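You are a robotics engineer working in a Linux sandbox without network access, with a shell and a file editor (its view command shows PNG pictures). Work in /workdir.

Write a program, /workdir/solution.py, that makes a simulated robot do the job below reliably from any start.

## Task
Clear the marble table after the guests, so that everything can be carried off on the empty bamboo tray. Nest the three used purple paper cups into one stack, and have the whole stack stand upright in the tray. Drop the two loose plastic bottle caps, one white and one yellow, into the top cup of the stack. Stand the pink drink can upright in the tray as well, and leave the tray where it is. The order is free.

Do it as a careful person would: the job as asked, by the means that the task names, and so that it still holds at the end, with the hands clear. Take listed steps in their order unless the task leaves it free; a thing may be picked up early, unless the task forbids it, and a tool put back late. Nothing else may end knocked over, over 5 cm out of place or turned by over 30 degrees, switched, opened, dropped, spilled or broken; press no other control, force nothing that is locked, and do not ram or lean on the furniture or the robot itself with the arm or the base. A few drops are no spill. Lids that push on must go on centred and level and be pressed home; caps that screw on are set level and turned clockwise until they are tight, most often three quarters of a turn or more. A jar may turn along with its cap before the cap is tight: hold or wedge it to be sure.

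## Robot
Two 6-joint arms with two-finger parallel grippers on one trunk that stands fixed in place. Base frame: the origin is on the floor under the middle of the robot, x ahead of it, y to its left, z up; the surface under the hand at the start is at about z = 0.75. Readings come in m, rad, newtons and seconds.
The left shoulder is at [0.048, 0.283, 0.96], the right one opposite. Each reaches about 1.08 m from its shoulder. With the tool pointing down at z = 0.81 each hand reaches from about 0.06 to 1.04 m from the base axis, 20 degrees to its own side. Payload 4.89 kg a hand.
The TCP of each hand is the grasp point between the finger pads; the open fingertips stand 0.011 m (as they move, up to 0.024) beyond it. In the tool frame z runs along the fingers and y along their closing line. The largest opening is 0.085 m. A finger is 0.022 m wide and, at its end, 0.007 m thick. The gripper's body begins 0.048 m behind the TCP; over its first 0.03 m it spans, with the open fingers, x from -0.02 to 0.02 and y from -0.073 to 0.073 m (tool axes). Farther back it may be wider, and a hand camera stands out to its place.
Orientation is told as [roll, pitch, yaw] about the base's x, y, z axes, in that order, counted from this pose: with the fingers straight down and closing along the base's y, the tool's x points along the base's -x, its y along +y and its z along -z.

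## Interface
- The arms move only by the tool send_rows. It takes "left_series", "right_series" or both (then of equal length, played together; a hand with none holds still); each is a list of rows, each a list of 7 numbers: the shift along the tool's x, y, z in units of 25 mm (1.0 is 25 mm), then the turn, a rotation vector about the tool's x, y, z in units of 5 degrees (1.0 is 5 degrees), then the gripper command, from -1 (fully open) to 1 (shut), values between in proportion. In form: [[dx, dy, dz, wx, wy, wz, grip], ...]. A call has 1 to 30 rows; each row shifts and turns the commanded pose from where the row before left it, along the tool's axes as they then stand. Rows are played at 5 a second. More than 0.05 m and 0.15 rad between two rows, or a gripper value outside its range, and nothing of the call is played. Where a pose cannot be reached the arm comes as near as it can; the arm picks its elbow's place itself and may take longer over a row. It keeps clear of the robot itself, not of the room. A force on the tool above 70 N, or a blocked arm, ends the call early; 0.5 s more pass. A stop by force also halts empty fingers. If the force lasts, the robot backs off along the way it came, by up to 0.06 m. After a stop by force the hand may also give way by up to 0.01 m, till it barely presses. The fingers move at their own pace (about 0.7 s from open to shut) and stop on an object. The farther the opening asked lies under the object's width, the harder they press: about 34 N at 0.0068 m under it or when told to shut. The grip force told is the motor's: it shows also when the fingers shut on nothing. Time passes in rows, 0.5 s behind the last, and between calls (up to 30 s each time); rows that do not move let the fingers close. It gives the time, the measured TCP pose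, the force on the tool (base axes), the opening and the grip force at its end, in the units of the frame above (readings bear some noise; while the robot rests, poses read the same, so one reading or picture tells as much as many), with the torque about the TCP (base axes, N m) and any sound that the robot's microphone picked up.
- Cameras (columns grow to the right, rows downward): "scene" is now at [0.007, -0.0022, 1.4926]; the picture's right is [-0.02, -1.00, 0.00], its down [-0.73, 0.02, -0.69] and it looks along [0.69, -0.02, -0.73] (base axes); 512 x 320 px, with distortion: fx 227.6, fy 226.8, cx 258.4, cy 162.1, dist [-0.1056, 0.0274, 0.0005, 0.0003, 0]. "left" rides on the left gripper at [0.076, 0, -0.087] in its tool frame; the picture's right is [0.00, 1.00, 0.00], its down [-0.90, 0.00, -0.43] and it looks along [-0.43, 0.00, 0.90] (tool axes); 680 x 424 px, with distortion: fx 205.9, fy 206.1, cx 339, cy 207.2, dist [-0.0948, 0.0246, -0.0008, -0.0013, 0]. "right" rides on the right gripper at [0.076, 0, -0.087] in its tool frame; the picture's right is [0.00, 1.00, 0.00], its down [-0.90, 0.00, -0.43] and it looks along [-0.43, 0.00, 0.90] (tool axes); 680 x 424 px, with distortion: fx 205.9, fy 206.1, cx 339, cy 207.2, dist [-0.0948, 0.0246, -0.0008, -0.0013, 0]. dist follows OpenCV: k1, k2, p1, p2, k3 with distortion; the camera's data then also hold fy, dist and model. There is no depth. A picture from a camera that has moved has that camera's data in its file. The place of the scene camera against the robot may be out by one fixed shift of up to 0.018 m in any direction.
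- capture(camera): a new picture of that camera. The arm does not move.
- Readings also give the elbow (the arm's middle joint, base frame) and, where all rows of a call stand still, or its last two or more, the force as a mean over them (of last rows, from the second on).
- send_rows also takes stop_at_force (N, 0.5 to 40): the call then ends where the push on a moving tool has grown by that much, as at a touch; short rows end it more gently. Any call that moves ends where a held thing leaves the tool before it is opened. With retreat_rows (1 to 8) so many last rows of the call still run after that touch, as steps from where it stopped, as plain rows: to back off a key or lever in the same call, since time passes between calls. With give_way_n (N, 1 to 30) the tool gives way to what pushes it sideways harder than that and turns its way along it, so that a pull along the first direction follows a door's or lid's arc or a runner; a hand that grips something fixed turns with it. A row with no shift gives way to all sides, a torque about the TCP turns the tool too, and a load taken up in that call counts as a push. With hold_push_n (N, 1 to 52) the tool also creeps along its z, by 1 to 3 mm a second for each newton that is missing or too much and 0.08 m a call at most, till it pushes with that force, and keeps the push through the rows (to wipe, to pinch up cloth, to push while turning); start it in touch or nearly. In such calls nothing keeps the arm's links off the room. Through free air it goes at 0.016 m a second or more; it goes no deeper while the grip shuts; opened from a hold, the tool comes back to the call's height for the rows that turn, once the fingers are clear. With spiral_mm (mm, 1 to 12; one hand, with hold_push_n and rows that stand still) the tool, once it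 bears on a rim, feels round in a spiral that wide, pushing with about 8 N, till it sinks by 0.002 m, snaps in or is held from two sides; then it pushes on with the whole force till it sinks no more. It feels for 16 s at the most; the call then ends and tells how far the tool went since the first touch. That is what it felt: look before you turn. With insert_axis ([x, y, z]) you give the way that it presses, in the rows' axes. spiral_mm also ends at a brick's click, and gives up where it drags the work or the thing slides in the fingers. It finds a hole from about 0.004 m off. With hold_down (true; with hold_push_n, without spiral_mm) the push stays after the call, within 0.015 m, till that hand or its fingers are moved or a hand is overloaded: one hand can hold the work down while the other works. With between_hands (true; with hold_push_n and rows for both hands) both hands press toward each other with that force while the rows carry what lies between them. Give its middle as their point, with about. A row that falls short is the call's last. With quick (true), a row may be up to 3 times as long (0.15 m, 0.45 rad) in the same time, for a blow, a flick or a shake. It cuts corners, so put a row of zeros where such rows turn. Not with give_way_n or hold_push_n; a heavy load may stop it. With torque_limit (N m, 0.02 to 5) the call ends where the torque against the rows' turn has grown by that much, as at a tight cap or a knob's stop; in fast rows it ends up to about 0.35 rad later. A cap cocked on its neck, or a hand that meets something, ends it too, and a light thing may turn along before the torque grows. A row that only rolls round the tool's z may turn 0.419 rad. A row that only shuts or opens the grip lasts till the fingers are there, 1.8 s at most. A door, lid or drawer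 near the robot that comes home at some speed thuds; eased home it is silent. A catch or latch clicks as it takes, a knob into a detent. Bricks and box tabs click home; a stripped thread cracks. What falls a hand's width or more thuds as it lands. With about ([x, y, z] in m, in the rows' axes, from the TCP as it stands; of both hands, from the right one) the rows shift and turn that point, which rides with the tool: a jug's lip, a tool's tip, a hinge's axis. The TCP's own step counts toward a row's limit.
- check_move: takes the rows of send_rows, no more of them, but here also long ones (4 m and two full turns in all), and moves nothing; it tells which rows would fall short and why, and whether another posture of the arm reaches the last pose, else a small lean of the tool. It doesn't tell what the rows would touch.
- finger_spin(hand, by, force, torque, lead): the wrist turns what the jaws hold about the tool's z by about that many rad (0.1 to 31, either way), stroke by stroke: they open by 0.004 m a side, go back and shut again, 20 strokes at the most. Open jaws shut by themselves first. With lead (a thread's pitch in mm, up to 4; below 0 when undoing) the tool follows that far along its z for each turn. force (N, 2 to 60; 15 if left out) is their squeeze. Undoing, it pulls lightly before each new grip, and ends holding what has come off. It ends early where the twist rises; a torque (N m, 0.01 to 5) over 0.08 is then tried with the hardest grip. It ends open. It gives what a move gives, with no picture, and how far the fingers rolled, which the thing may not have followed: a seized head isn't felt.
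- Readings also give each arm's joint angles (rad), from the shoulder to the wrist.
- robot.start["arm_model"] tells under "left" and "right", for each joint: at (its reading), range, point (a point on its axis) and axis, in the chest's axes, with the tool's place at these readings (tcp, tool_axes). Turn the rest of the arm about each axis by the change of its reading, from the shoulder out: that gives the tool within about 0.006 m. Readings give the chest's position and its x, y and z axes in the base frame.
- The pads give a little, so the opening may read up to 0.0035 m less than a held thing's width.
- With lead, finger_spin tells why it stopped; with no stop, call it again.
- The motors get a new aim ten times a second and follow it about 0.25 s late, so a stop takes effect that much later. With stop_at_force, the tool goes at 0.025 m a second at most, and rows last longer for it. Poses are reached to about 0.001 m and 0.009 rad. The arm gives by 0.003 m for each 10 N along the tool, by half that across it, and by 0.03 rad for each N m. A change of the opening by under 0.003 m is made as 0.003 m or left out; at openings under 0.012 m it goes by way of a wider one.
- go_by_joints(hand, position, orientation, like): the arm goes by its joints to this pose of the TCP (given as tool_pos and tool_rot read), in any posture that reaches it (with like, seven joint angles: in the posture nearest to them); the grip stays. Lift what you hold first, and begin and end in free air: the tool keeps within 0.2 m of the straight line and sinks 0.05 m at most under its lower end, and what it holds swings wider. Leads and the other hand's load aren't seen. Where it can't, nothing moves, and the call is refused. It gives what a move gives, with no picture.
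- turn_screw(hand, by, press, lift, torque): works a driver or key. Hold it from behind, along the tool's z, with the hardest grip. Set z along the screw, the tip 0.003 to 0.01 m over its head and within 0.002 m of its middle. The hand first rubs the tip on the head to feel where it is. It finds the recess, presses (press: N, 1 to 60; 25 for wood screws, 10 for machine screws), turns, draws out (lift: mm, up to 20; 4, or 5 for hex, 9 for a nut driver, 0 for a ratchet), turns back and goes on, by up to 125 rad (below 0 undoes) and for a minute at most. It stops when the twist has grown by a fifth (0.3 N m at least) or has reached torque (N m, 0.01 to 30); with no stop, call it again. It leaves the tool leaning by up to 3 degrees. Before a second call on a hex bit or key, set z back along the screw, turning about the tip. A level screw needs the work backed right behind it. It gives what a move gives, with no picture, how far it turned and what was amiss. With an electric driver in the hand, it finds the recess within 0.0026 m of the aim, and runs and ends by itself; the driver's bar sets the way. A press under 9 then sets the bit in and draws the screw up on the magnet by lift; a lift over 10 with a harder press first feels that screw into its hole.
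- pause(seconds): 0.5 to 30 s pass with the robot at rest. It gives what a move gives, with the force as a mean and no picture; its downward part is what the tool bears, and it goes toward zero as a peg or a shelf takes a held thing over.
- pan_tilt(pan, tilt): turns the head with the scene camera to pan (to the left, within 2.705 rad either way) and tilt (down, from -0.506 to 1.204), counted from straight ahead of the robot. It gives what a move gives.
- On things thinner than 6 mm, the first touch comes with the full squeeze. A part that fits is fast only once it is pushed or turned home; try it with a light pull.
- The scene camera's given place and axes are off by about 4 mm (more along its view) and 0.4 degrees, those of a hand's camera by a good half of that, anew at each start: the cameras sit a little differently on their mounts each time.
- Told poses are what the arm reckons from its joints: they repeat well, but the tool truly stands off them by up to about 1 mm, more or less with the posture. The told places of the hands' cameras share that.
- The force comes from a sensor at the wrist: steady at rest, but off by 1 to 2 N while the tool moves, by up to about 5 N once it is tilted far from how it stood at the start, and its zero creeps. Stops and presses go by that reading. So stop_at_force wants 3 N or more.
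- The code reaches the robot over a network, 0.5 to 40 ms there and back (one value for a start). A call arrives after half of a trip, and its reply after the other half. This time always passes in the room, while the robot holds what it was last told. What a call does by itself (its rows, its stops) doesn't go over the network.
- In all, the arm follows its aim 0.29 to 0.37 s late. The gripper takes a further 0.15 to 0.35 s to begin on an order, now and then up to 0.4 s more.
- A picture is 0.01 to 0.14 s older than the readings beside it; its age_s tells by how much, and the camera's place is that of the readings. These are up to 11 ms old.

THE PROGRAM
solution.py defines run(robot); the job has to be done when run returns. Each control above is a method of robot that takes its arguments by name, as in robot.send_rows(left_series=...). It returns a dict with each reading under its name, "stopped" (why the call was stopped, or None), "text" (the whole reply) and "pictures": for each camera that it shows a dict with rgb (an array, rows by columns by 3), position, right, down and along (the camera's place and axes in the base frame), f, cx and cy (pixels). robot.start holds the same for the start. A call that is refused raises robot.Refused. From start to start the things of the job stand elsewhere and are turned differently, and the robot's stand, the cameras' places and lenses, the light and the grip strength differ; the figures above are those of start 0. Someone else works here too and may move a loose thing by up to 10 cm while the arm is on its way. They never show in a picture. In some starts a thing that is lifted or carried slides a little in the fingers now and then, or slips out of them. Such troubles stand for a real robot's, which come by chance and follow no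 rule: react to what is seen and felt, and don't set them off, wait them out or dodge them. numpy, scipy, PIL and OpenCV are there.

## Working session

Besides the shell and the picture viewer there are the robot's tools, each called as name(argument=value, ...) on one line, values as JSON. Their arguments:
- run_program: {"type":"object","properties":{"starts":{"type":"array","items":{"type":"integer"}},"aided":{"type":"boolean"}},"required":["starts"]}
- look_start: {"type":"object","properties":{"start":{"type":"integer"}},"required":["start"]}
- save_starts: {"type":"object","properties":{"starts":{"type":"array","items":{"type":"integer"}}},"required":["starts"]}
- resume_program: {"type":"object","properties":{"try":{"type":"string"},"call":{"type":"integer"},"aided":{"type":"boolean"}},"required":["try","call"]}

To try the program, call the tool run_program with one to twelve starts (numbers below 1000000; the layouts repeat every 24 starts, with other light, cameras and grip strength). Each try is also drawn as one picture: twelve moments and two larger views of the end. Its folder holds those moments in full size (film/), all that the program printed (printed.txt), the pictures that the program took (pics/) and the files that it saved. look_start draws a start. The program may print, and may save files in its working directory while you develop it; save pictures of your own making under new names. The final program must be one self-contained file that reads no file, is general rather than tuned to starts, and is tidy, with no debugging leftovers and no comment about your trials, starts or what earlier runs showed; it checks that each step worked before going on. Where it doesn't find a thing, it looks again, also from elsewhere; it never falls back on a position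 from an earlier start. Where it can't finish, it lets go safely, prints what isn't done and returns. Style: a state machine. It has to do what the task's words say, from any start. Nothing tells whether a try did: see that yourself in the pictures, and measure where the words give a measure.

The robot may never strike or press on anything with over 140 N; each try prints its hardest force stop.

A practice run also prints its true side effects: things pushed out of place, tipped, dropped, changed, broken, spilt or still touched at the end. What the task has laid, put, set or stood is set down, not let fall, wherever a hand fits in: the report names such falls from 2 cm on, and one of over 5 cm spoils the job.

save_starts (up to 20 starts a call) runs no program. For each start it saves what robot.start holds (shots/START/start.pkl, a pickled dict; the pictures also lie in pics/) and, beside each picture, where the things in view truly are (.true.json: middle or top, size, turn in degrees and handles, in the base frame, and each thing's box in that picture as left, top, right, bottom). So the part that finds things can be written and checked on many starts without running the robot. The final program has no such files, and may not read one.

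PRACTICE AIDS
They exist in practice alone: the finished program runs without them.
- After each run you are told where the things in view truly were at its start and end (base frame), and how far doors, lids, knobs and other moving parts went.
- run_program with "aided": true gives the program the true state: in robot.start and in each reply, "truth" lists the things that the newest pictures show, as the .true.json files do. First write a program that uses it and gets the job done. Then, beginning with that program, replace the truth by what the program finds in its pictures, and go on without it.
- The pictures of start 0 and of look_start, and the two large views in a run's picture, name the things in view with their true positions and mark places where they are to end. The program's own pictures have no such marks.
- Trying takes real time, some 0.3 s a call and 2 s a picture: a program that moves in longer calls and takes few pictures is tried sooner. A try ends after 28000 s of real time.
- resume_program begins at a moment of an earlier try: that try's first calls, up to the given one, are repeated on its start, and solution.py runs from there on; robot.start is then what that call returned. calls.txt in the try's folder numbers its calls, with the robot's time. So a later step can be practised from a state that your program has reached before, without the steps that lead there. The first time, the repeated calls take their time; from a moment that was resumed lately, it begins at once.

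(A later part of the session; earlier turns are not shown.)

View /workdir/v/a.png

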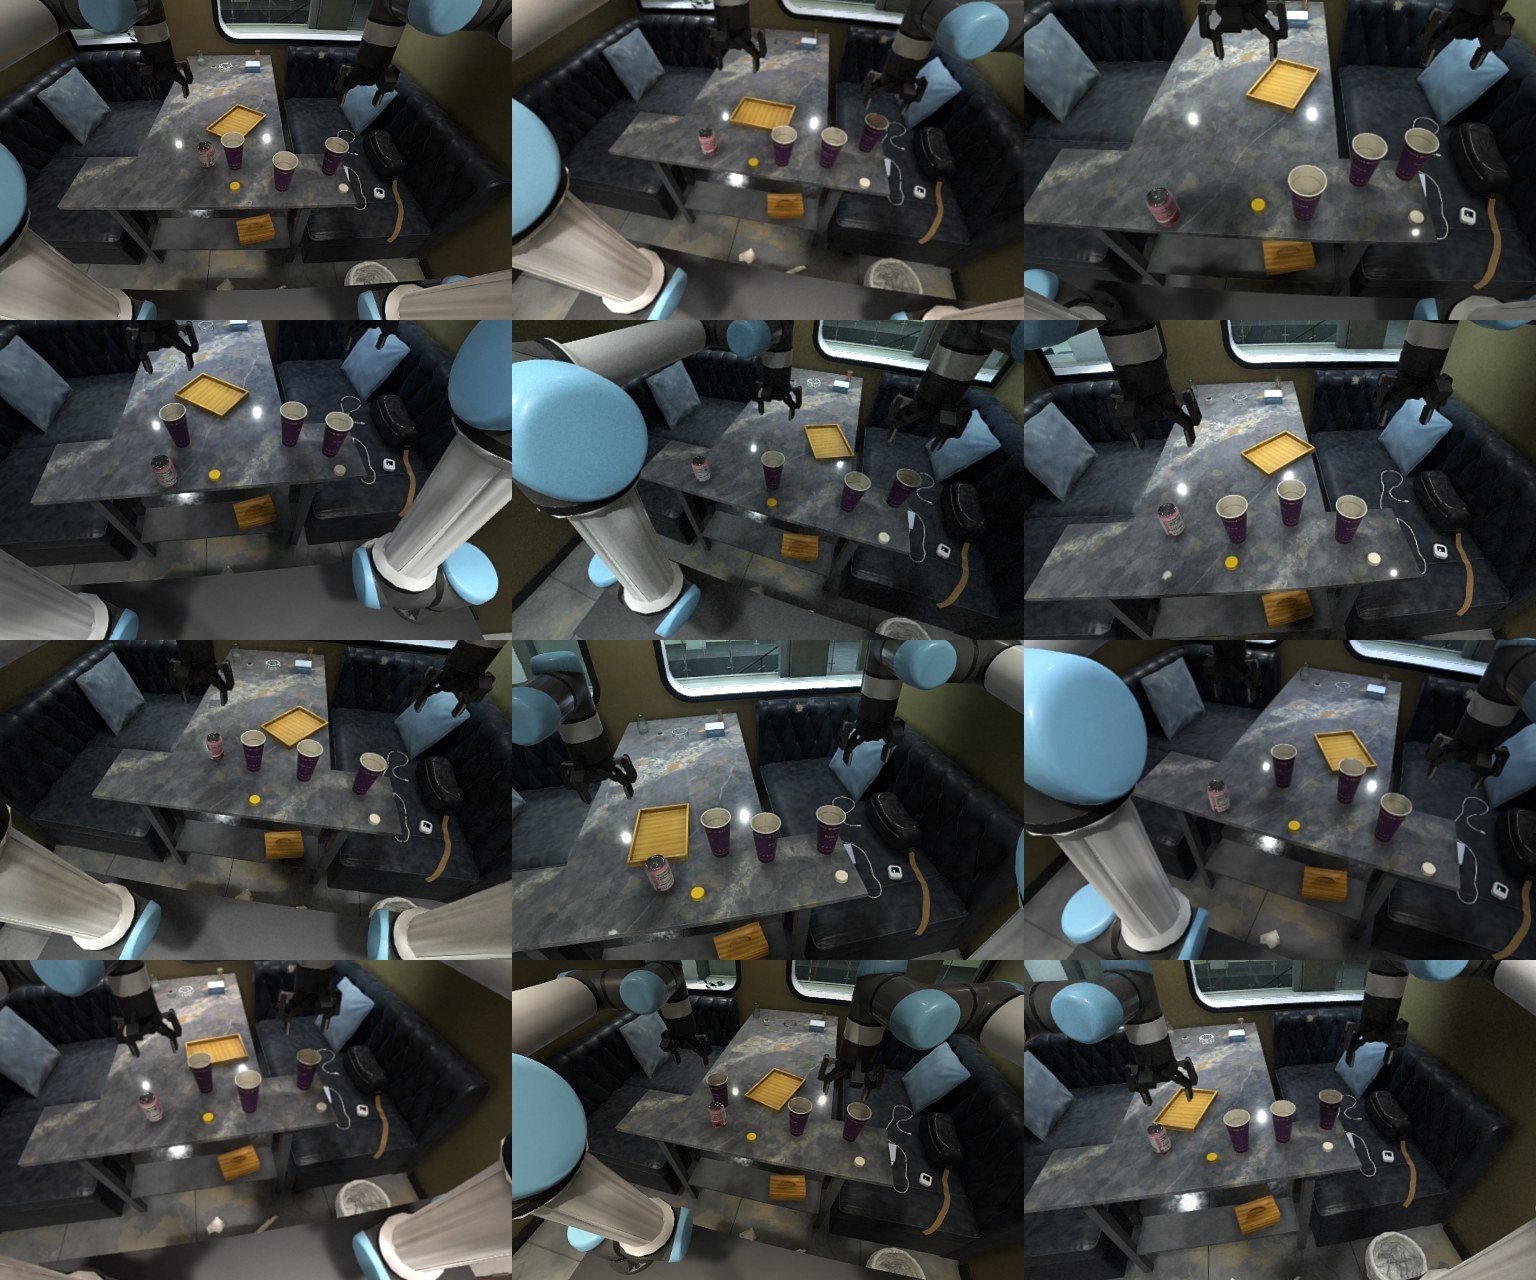

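View /workdir/v/b.png

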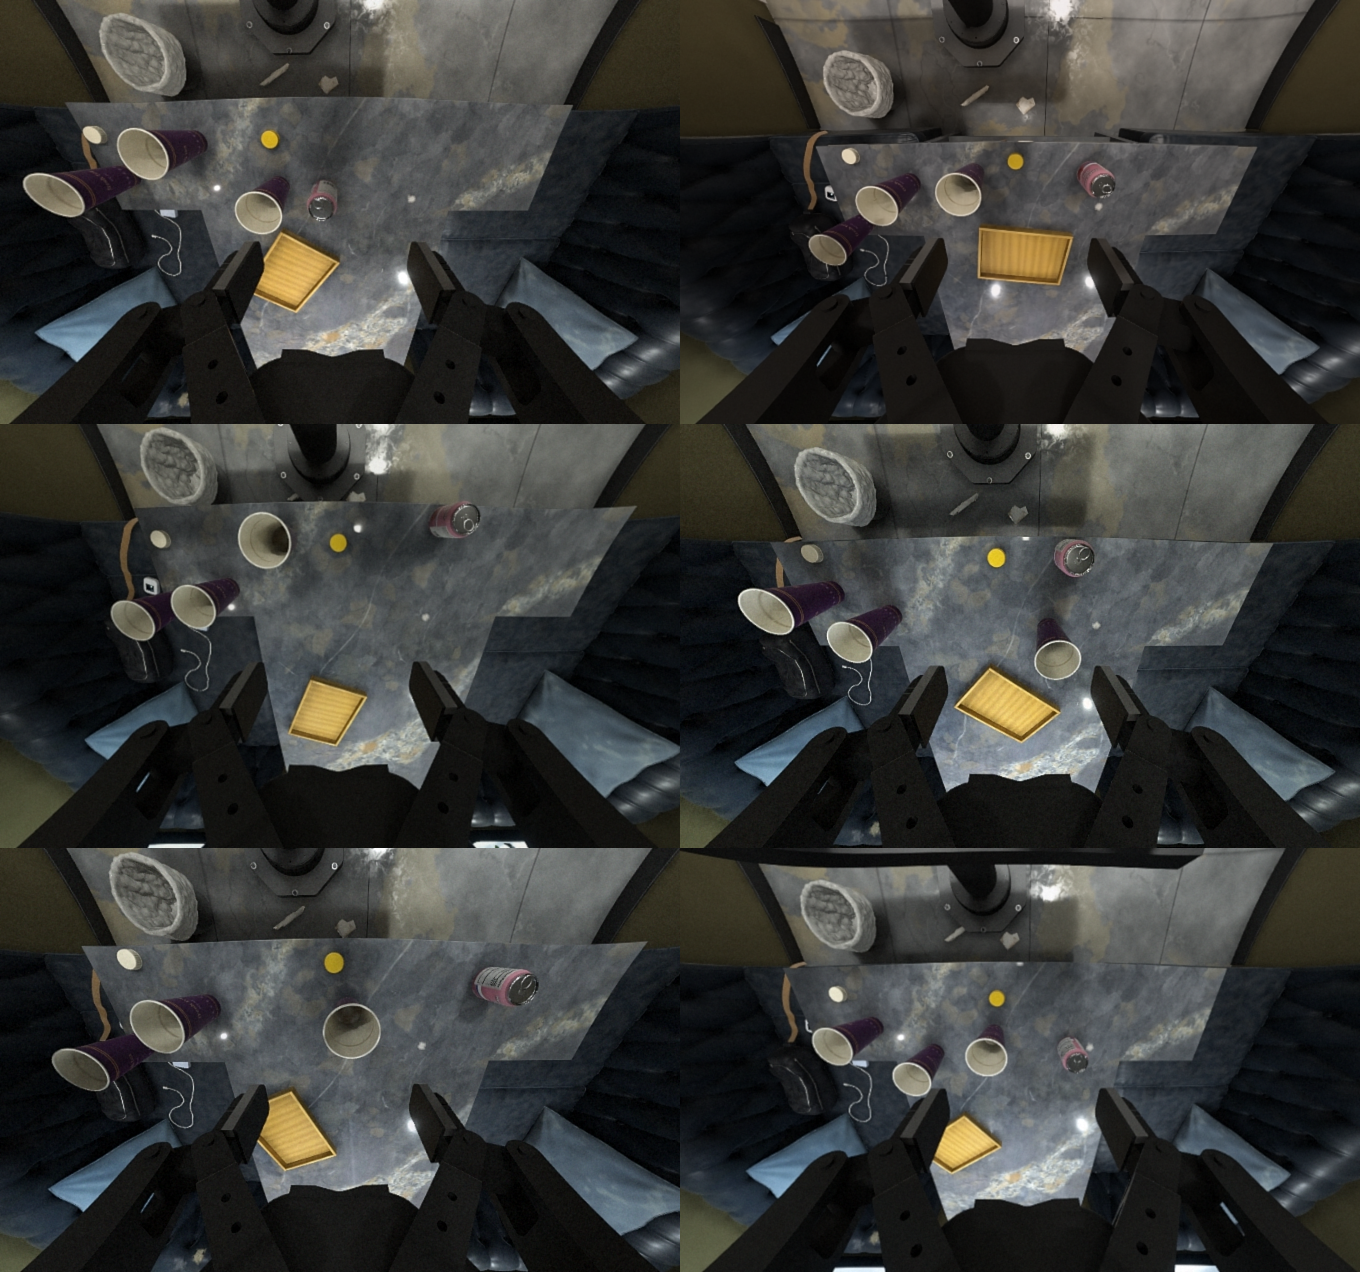

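View /workdir/v/c.png

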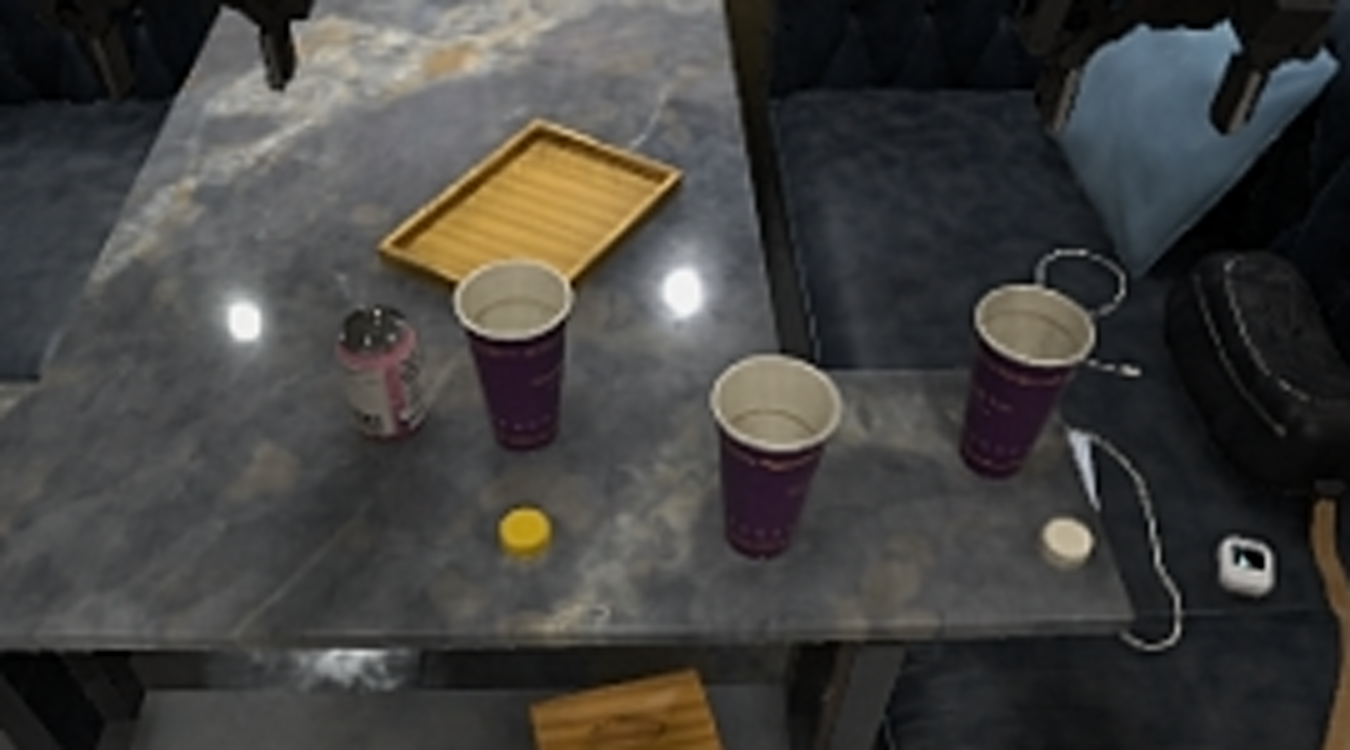

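```bash
cd /workdir; mkdir -p dev; cat > dev/base.py <<'EOF'
import math, time
import numpy as np
from scipy.spatial.transform import Rotation as Rot
R0=np.diag([-1.,1,-1])
def rot(axis,a): return Rot.from_rotvec(np.array(axis,float)*a).as_matrix()
def ori(yaw=0,pitch=0,roll=0):
    return rot([0,0,1],yaw)@rot([0,1,0],-pitch)@rot([1,0,0],roll)@R0
class B:
    def __init__(s,robot):
        s.r=robot; s.last=robot.start; s.grip={'left':-1,'right':-1}
    def pose(s,h):
        return np.array(s.last[h+'_tool_pos']), Rot.from_euler('xyz',s.last[h+'_tool_rot']).as_matrix()@R0
    def rows(s,h,p,R,v=0.04,w=0.12):
        p0,Ra=s.pose(h); rv=Rot.from_matrix(Ra.T@R).as_rotvec()
        n=max(1,int(np.ceil(max(np.linalg.norm(p-p0)/v,np.linalg.norm(rv)/w))))
        out=[]
        for i in range(n):
            Ri=Ra@Rot.from_rotvec(rv*i/n).as_matrix()
            out.append([*map(float,Ri.T@(p-p0)/n/0.025),*map(float,np.degrees(rv/n)/5),float(s.grip[h])])
        return out
    def send(s,h,rows,**k):
        for i in range(0,len(rows),30):
            s.last=s.r.send_rows(**{h+'_series':rows[i:i+30]},**k)
        return s.last
    def go(s,h,p,R,v=0.04,w=0.12,**k):
        p=np.array(p,float)
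        s.send(h,s.rows(h,p,R,v,w),**k)
        q,Q=s.pose(h)
        print('go',h,'t',s.last['t'],'err mm',np.round((q-p)*1000,1),'ang',round(np.degrees(Rot.from_matrix(Q.T@R).magnitude()),2),'F',s.last[h+'_ft_force'],'gap',s.last[h+'_finger_gap'],s.last[h+'_grasp_force'],s.last['stopped'],list(s.last.get('pictures',{})))
    def gap(s,h,g,n=1):
        s.grip[h]=float(np.clip(1-2*g/0.085,-1,1))
        s.send(h,[[0,0,0,0,0,0,s.grip[h]]]*n)
        print('gap',h,g,'t',s.last['t'],s.last[h+'_finger_gap'],s.last[h+'_grasp_force'],s.last[h+'_ft_force'])
    def cap(s,c):
        s.last=s.r.capture(camera=c); return s.last
    def truth(s,c='scene',name=None):
        r=s.cap(c)
        for t in r.get('truth',[]) if isinstance(r.get('truth'),list) else r['truth']['things']:
            if name is None or name in t['name']: print('   ',{k:v for k,v in t.items() if k!='box'})
EOF
cat > dev/e1.py <<'EOF'
def run(robot):
    b=B(robot)
    print(robot.start.keys()); print(robot.start['truth'])
    print([m for m in dir(robot) if not m.startswith('_')])
    h='right'
    c=np.array([0.644,-0.323]); d=np.array([0.564,-0.11])
    R=ori(0,0,np.radians(-5))
    print(R)
    off=np.array([0,-0.0435])
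    print(robot.check_move(right_series=b.rows(h,np.array([1.2,-0.3,1.0]),R)))
    b.go(h,[*(c+off),0.99],R); print(b.last['text']); print(b.last.keys())
    b.cap(h); print(b.last['text']); print(b.last.keys())
    b.gap(h,0.03)
    b.go(h,[*(c+off),0.93],R)
    b.cap(h)
    b.go(h,[*(c+off),0.909],R,v=0.02)
    b.cap(h)
    b.gap(h,0.0); print(b.last['text'])
    b.truth(h,'paper')
    b.go(h,[*(c+off),0.95],R,v=0.02)
    b.truth(h,'paper')
    b.go(h,[*(c+off),1.09],R)
    b.go(h,[*(d+off),1.09],R)
    b.truth(h,'paper'); b.cap('scene')
    b.go(h,[*(d+off),0.96],R,v=0.02)
    b.truth(h,'paper')
    b.go(h,[*(d+off),0.91],R,v=0.005,stop_at_force=4); print(b.last['text'])
    b.truth(h,'paper')
    b.gap(h,0.02)
    b.go(h,[*(d+off),1.0],R)
    b.truth(h,'paper'); b.cap('scene')
EOF
cat dev/base.py dev/e1.py > solution.py
```

```text
(no output)
```

run_program(starts=[0], aided=true)

```text
start 0: the program crashed; ended at 5 s after 6 calls; force stops 0; side effects: none; picture: runs/003_start0/film.png
truly, at the start (base frame, m): used paper cup middle [0.681, 0.085, 0.827], turned -107.0 degrees; cup near top [0.564, -0.11, 0.759], turned -110.0 degrees; used paper cup middle [0.644, -0.323, 0.827], turned -50.0 degrees; cup far top [0.681, 0.085, 0.759], turned -107.0 degrees; used paper cup middle [0.564, -0.11, 0.827], turned -110.0 degrees; bamboo tray top [0.971, 0.087, 0.756], turned -34.0 degrees; lid middle [0.54, -0.36, 0.757], turned -90.0 degrees; cup right top [0.644, -0.323, 0.759], turned -50.0 degrees; lid middle [0.56, 0.08, 0.757], turned -90.0 degrees; drink can middle [0.69, 0.204, 0.807], turned 118.0 degrees
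truly, at the end (base frame, m): used paper cup middle [0.681, 0.085, 0.827], turned -107.0 degrees; cup near top [0.564, -0.11, 0.759], turned -110.0 degrees; used paper cup middle [0.644, -0.323, 0.827], turned -50.0 degrees; cup far top [0.681, 0.085, 0.759], turned -107.0 degrees; used paper cup middle [0.564, -0.11, 0.827], turned -110.0 degrees; bamboo tray top [0.971, 0.087, 0.756], turned -34.0 degrees; lid middle [0.54, -0.36, 0.757], turned -90.0 degrees; cup right top [0.644, -0.323, 0.759], turned -50.0 degrees; lid middle [0.56, 0.08, 0.757], turned -90.0 degrees; drink can middle [0.69, 0.204, 0.807], turned 118.0 degrees
': 'drink can', 'centre': [0.69, 0.204, 0.807], 'size': [0.066, 0.066, 0.115], 'yaw': 118.0, 'tilt': 0, 'foot_top_z': [0.75, 0.865]}], 'pictures': {}}
go right t 2.1 err mm [ 0.  -0.1 -0.5] ang 0.4 F [0.0, -0.6, 0.4] gap 0.0852 0.1 None []
t: 2.1
left_tool_pos: [0.5751, 0.2384, 1.1702]
left_tool_rot: [0.0, 0.0, -0.002]
left_ft_force: [0.5, -0.4, 0.3]
left_moment: [0.05, 0.07, 0.0]
left_finger_gap: 0.0852
left_grasp_force: 0.0
left_joint angles: [0.091, 0.091, 0.0, 1.407, 1.497, 1.571, 0.089]
left_elbow: [0.0979, 0.4099, 1.383]
right_tool_pos: [0.644, -0.3666, 0.9895]
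right_tool_rot: [-0.081, 0.003, -0.001]
right_ft_force: [0.0, -0.6, 0.4]
right_moment: [0.09, -0.01, -0.01]
right_finger_gap: 0.0852
right_grasp_force: 0.1
right_joint angles: [-0.105, 0.257, 0.0, 1.682, 1.944, 1.651, -0.105]
right_elbow: [0.1678, -0.424, 1.3711]
right joints allow a turn about the tool's z of: [3.142, -2.967]
chest position: [0.0002, -0.0001, 0.96]
chest axes: [[1.0, 0.0, -0.0001], [0.0, 1.0, 0.0], [0.0001, 0.0, 1.0]]
head pan, tilt: [-0.023, 0.815]
dict_keys(['stopped', 'text', 't', 'left_tool_pos', 'left_tool_rot', 'left_ft_force', 'left_moment', 'left_finger_gap', 'left_grasp_force', 'left_joint angles', 'left_elbow', 'right_tool_pos', 'right_tool_rot', 'right_ft_force', 'right_moment', 'right_finger_gap', 'right_grasp_force', 'right_joint angles', 'right_elbow', "right joints allow a turn about the tool's z of", 'chest position', 'chest axes', 'head pan, tilt', 'truth', 'pictures'])
taken
dict_keys(['stopped', 'text', 'taken', 'truth', 'pictures'])
gap right 0.03 t 4.0 0.0305 0.0 [-0.3, -0.8, -0.1]
go right t 5.1 err mm [ 0.6 -0.1  0.4] ang 0.47 F [-0.3, 0.0, 0.6] gap 0.0305 0.1 None []
Traceback (most recent call last):
  File "solution.py", line 55, in run
    b.go(h,[*(c+off),0.909],R,v=0.02)
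    ~~~~^^^^^^^^^^^^^^^^^^^^^^^^^^^^^
  File "solution.py", line 27, in go
    s.send(h,s.rows(h,p,R,v,w),**k)
             ~~~~~~^^^^^^^^^^^
  File "solution.py", line 14, in rows
    p0,Ra=s.pose(h); rv=Rot.from_matrix(Ra.T@R).as_rotvec()
          ~~~~~~^^^
  File "solution.py", line 12, in pose
    return np.array(s.last[h+'_tool_pos']), Rot.from_euler('xyz',s.last[h+'_tool_rot']).as_matrix()@R0
                    ~~~~~~^^^^^^^^^^^^^^^
KeyError: 'right_tool_pos'
```

```bash
cd /workdir; head -c 3500 runs/003_start0/printed.txt | tail -c 2200; ls runs/003_start0 runs/003_start0/*/; cat runs/003_start0/calls.txt
python3 - <<'EOF'
s=open('dev/base.py').read()
s=s.replace("s.last=s.r.capture(camera=c); return s.last","return s.r.capture(camera=c)")
open('dev/base.py','w').write(s)
s=open('dev/e1.py').read()
s=s.replace("print(robot.start.keys()); print(robot.start['truth'])","")
s=s.replace("; print(b.last['text']); print(b.last.keys())","")
s=s.replace("    print(robot.check_move(right_series=b.rows(h,np.array([1.2,-0.3,1.0]),R)))\n","")
open('dev/e1.py','w').write(s)
EOF
cat dev/base.py dev/e1.py > solution.py
```

```text
3, 0.759], 'size': [0.041, 0.041], 'yaw': -50.0}, {'name': 'lid', 'centre': [0.56, 0.08, 0.757], 'size': [0.041, 0.041, 0.015], 'yaw': -90.0, 'tilt': 0, 'foot_top_z': [0.75, 0.765]}, {'name': 'drink can', 'centre': [0.69, 0.204, 0.807], 'size': [0.066, 0.066, 0.115], 'yaw': 118.0, 'tilt': 0, 'foot_top_z': [0.75, 0.865]}]
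['Refused', 'start']
[[-1.          0.          0.        ]
 [ 0.          0.9961947  -0.08715574]
 [ 0.         -0.08715574 -0.9961947 ]]
{'stopped': None, 'text': 'right hand would fall short: row 11, 12, 13, 14, 15, 16, 17, 18, 19 (row 11: joint 3 at its end (1 is at the shoulder); short by 0.014 m and 0.0 rad; no clear posture reaches the last pose from here)', 'right hand would fall short': 'row 11, 12, 13, 14, 15, 16, 17, 18, 19 (row 11: joint 3 at its end (1 is at the shoulder); short by 0.014 m and 0.0 rad; no clear posture reaches the last pose from here)', 'truth': [{'name': 'used paper cup', 'centre': [0.681, 0.085, 0.827], 'size': [0.093, 0.093, 0.155], 'yaw': -107.0, 'tilt': 0, 'foot_top_z': [0.75, 0.905]}, {'name': 'cup near', 'top': [0.564, -0.11, 0.759], 'size': [0.041, 0.041], 'yaw': -110.0}, {'name': 'used paper cup', 'centre': [0.644, -0.323, 0.827], 'size': [0.093, 0.093, 0.155], 'yaw': -50.0, 'tilt': 0, 'foot_top_z': [0.75, 0.905]}, {'name': 'cup far', 'top': [0.681, 0.085, 0.759], 'size': [0.041, 0.041], 'yaw': -107.0}, {'name': 'used paper cup', 'centre': [0.564, -0.11, 0.827], 'size': [0.093, 0.093, 0.155], 'yaw': -110.0, 'tilt': 0, 'foot_top_z': [0.75, 0.905]}, {'name': 'bamboo tray', 'top': [0.971, 0.087, 0.756], 'size': [0.252, 0.172], 'yaw': -34.0}, {'name': 'lid', 'centre': [0.54, -0.36, 0.757], 'size': [0.041, 0.041, 0.015], 'yaw': -90.0, 'tilt': 0, 'foot_top_z': [0.75, 0.765]}, {'name': 'cup right', 'top': [0.644, -0.323, 0.759], 'size': [0.041, 0.041], 'yaw': -50.0}, {'name': 'lid', 'centre': [0.56, 0.08, 0.757], 'size': [0.041, 0.041, 0.015], 'yaw': -90.0, 'tilt': 0, 'foot_top_z': [0.75, 0.765]}, {'name': 'drink can', 'centre': [0.69, 0.204, 0.807], 'size': [0.066, 0.066, 0.115], 'yaw': 118.0, 'tilt': 0, 'foot_top_z': [0.75, 0.865]}], 'pictures':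 {}}
go right t 2.1 err mm [ 0.  -0.1 -0.5] ang 0.4 F [0.0, -0.6, 0.runs/003_start0:
calls.txt
film
film.png
pics
printed.txt
solution.py

runs/003_start0/film/:
00_0s.png
01_0s.png
02_0s.png
03_5s.png
04_5s.png
05_5s.png
06_5s.png
07_5s.png
08_5s.png
09_5s.png
10_5s.png
11_5s.png

runs/003_start0/pics/:
000_left.json
000_left.png
000_right.json
000_right.png
000_scene.json
000_scene.png
003_right.json
003_right.png
007_right.json
007_right.png
1 0.0 s check_move
2 2.1 s send_rows
3 2.1 s capture
4 4.0 s send_rows
5 5.1 s send_rows
6 5.1 s capture
```

run_program(starts=[0], aided=true)

```text
start 0: the program ran to its end; ended at 18 s after 23 calls; force stops 0; side effects: none; picture: runs/004_start0/film.png
truly, at the start (base frame, m): used paper cup middle [0.681, 0.085, 0.827], turned -107.0 degrees; cup near top [0.564, -0.11, 0.759], turned -110.0 degrees; used paper cup middle [0.644, -0.323, 0.827], turned -50.0 degrees; cup far top [0.681, 0.085, 0.759], turned -107.0 degrees; used paper cup middle [0.564, -0.11, 0.827], turned -110.0 degrees; bamboo tray top [0.971, 0.087, 0.756], turned -34.0 degrees; lid middle [0.54, -0.36, 0.757], turned -90.0 degrees; cup right top [0.644, -0.323, 0.759], turned -50.0 degrees; lid middle [0.56, 0.08, 0.757], turned -90.0 degrees; drink can middle [0.69, 0.204, 0.807], turned 118.0 degrees
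truly, at the end (base frame, m): used paper cup middle [0.681, 0.085, 0.827], turned -107.0 degrees; cup near top [0.565, -0.147, 0.759], turned -104.0 degrees; used paper cup middle [0.565, -0.147, 0.841], turned -50.0 degrees; cup far top [0.681, 0.085, 0.759], turned -107.0 degrees; used paper cup middle [0.565, -0.147, 0.827], turned -104.0 degrees; bamboo tray top [0.971, 0.087, 0.756], turned -34.0 degrees; lid middle [0.54, -0.36, 0.757], turned -90.0 degrees; cup right top [0.565, -0.147, 0.772], turned -50.0 degrees; lid middle [0.56, 0.08, 0.757], turned -90.0 degrees; drink can middle [0.69, 0.204, 0.807], turned 118.0 degrees
size': [0.093, 0.093, 0.155], 'yaw': -50.0, 'tilt': 12, 'foot_top_z': [0.788, 0.967]}
    {'name': 'used paper cup', 'centre': [0.565, -0.135, 0.831], 'size': [0.093, 0.093, 0.155], 'yaw': -104.0, 'tilt': 9, 'foot_top_z': [0.746, 0.916]}
go right t 16.1 err mm [ 0.3  0.2 29.4] ang 0.22 F [0.1, -0.4, 0.0] gap 0.0053 31.3 stopped in row 6 (right hand): the force on the tool changed by as much as was asked; the commanded pose now lies on the row's line, as far along as the tool got []
t: 16.1
left_tool_pos: [0.5751, 0.2384, 1.1702]
left_tool_rot: [0.0, 0.0, -0.002]
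left_ft_force: [1.1, 0.4, -0.4]
left_moment: [-0.06, 0.15, -0.02]
left_finger_gap: 0.0852
left_grasp_force: 0.0
left_joint angles: [0.091, 0.091, 0.0, 1.407, 1.497, 1.571, 0.089]
left_elbow: [0.0979, 0.4099, 1.383]
right_tool_pos: [0.5643, -0.1533, 0.9394]
right_tool_rot: [-0.086, -0.003, 0.002]
right_ft_force: [0.1, -0.4, 0.0]
right_moment: [0.05, 0.04, -0.02]
right_finger_gap: 0.0053
right_grasp_force: 31.3
right_joint angles: [0.286, 0.283, 0.0, 1.782, 2.044, 1.655, 0.284]
right_elbow: [0.1718, -0.38, 1.3681]
right joints allow a turn about the tool's z of: [2.618, -3.316]
chest position: [0.0001, -0.0001, 0.96]
chest axes: [[1.0, 0.0, 0.0], [0.0, 1.0, 0.0], [0.0, 0.0, 1.0]]
head pan, tilt: [-0.023, 0.815]
stopped in row 6 (right hand): the force on the tool changed by as much as was asked; the commanded pose now lies on the row's line, as far along as the tool got
    {'name': 'used paper cup', 'centre': [0.681, 0.085, 0.827], 'size': [0.093, 0.093, 0.155], 'yaw': -107.0, 'tilt': 0, 'foot_top_z': [0.75, 0.905]}
    {'name': 'used paper cup', 'centre': [0.565, -0.127, 0.857], 'size': [0.093, 0.093, 0.155], 'yaw': -50.0, 'tilt': 12, 'foot_top_z': [0.767, 0.947]}
    {'name': 'used paper cup', 'centre': [0.565, -0.132, 0.831], 'size': [0.093, 0.093, 0.155], 'yaw': -104.0, 'tilt': 11, 'foot_top_z': [0.744, 0.918]}
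gap right 0.02 t 17.4 0.0199 0.1 [-0.2, -0.4, -0.4]
go right t 18.5 err mm [-0.6  0.5 -0.2] ang 0.37 F [0.2, -0.1, -0.2] gap 0.0199 0.0 None []
    {'name': 'used paper cup', 'centre': [0.681, 0.085, 0.827], 'size': [0.093, 0.093, 0.155], 'yaw': -107.0, 'tilt': 0, 'foot_top_z': [0.75, 0.905]}
    {'name': 'used paper cup', 'centre': [0.566, -0.146, 0.841], 'size': [0.093, 0.093, 0.155], 'yaw': -50.0, 'tilt': 1, 'foot_top_z': [0.763, 0.92]}
    {'name': 'used paper cup', 'centre': [0.566, -0.146, 0.828], 'size': [0.093, 0.093, 0.155], 'yaw': -104.0, 'tilt': 1, 'foot_top_z': [0.75, 0.906]}
```

View /workdir/runs/004_start0/film.png

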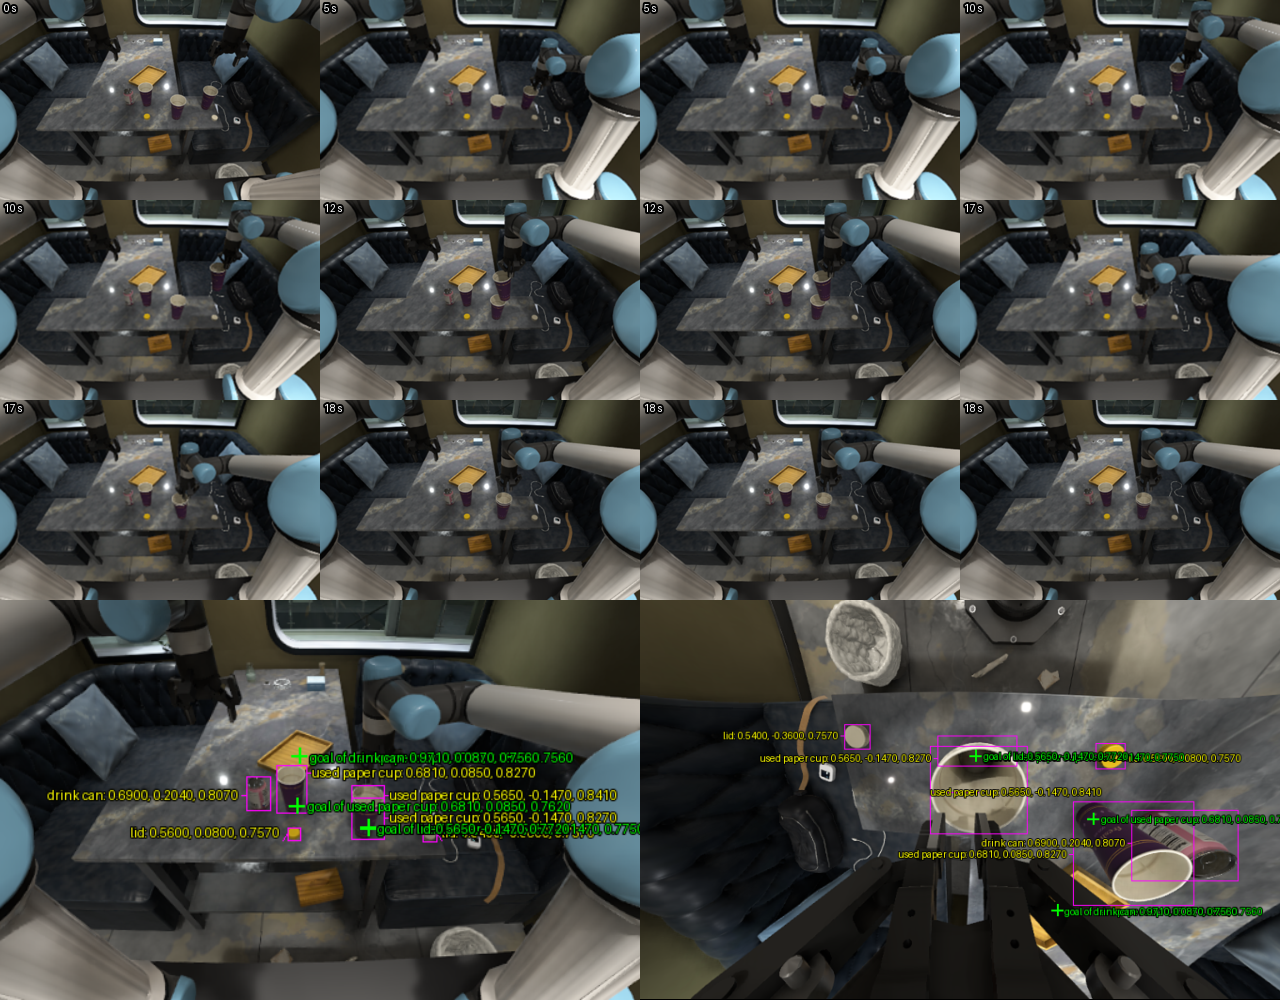

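```bash
cd /workdir; cat > mont.py <<'EOF'
import sys,cv2,numpy as np
out=sys.argv[1]; n=int(sys.argv[2]); fs=sys.argv[3:]
ims=[]
for f in fs:
    im=cv2.imread(f); im=cv2.resize(im,(680,424)) if im.shape[:2]!=(424,680) else im
    cv2.putText(im,'/'.join(f.split('/')[-3:]).replace('pics/',''),(4,14),0,0.45,(0,255,255),1); ims.append(im)
while len(ims)%n: ims.append(np.zeros_like(ims[0]))
M=np.vstack([np.hstack(ims[i:i+n]) for i in range(0,len(ims),n)])
if M.shape[1]>1400: M=cv2.resize(M,None,fx=1400/M.shape[1],fy=1400/M.shape[1],interpolation=cv2.INTER_AREA)
cv2.imwrite(out,M)
EOF
d=runs/004_start0/pics; python3 mont.py v/a.png 2 $d/002_right.png $d/008_right.png $d/012_right.png $d/016_right.png $d/021_right.png $d/026_scene.png
```

```text
(no output)
```

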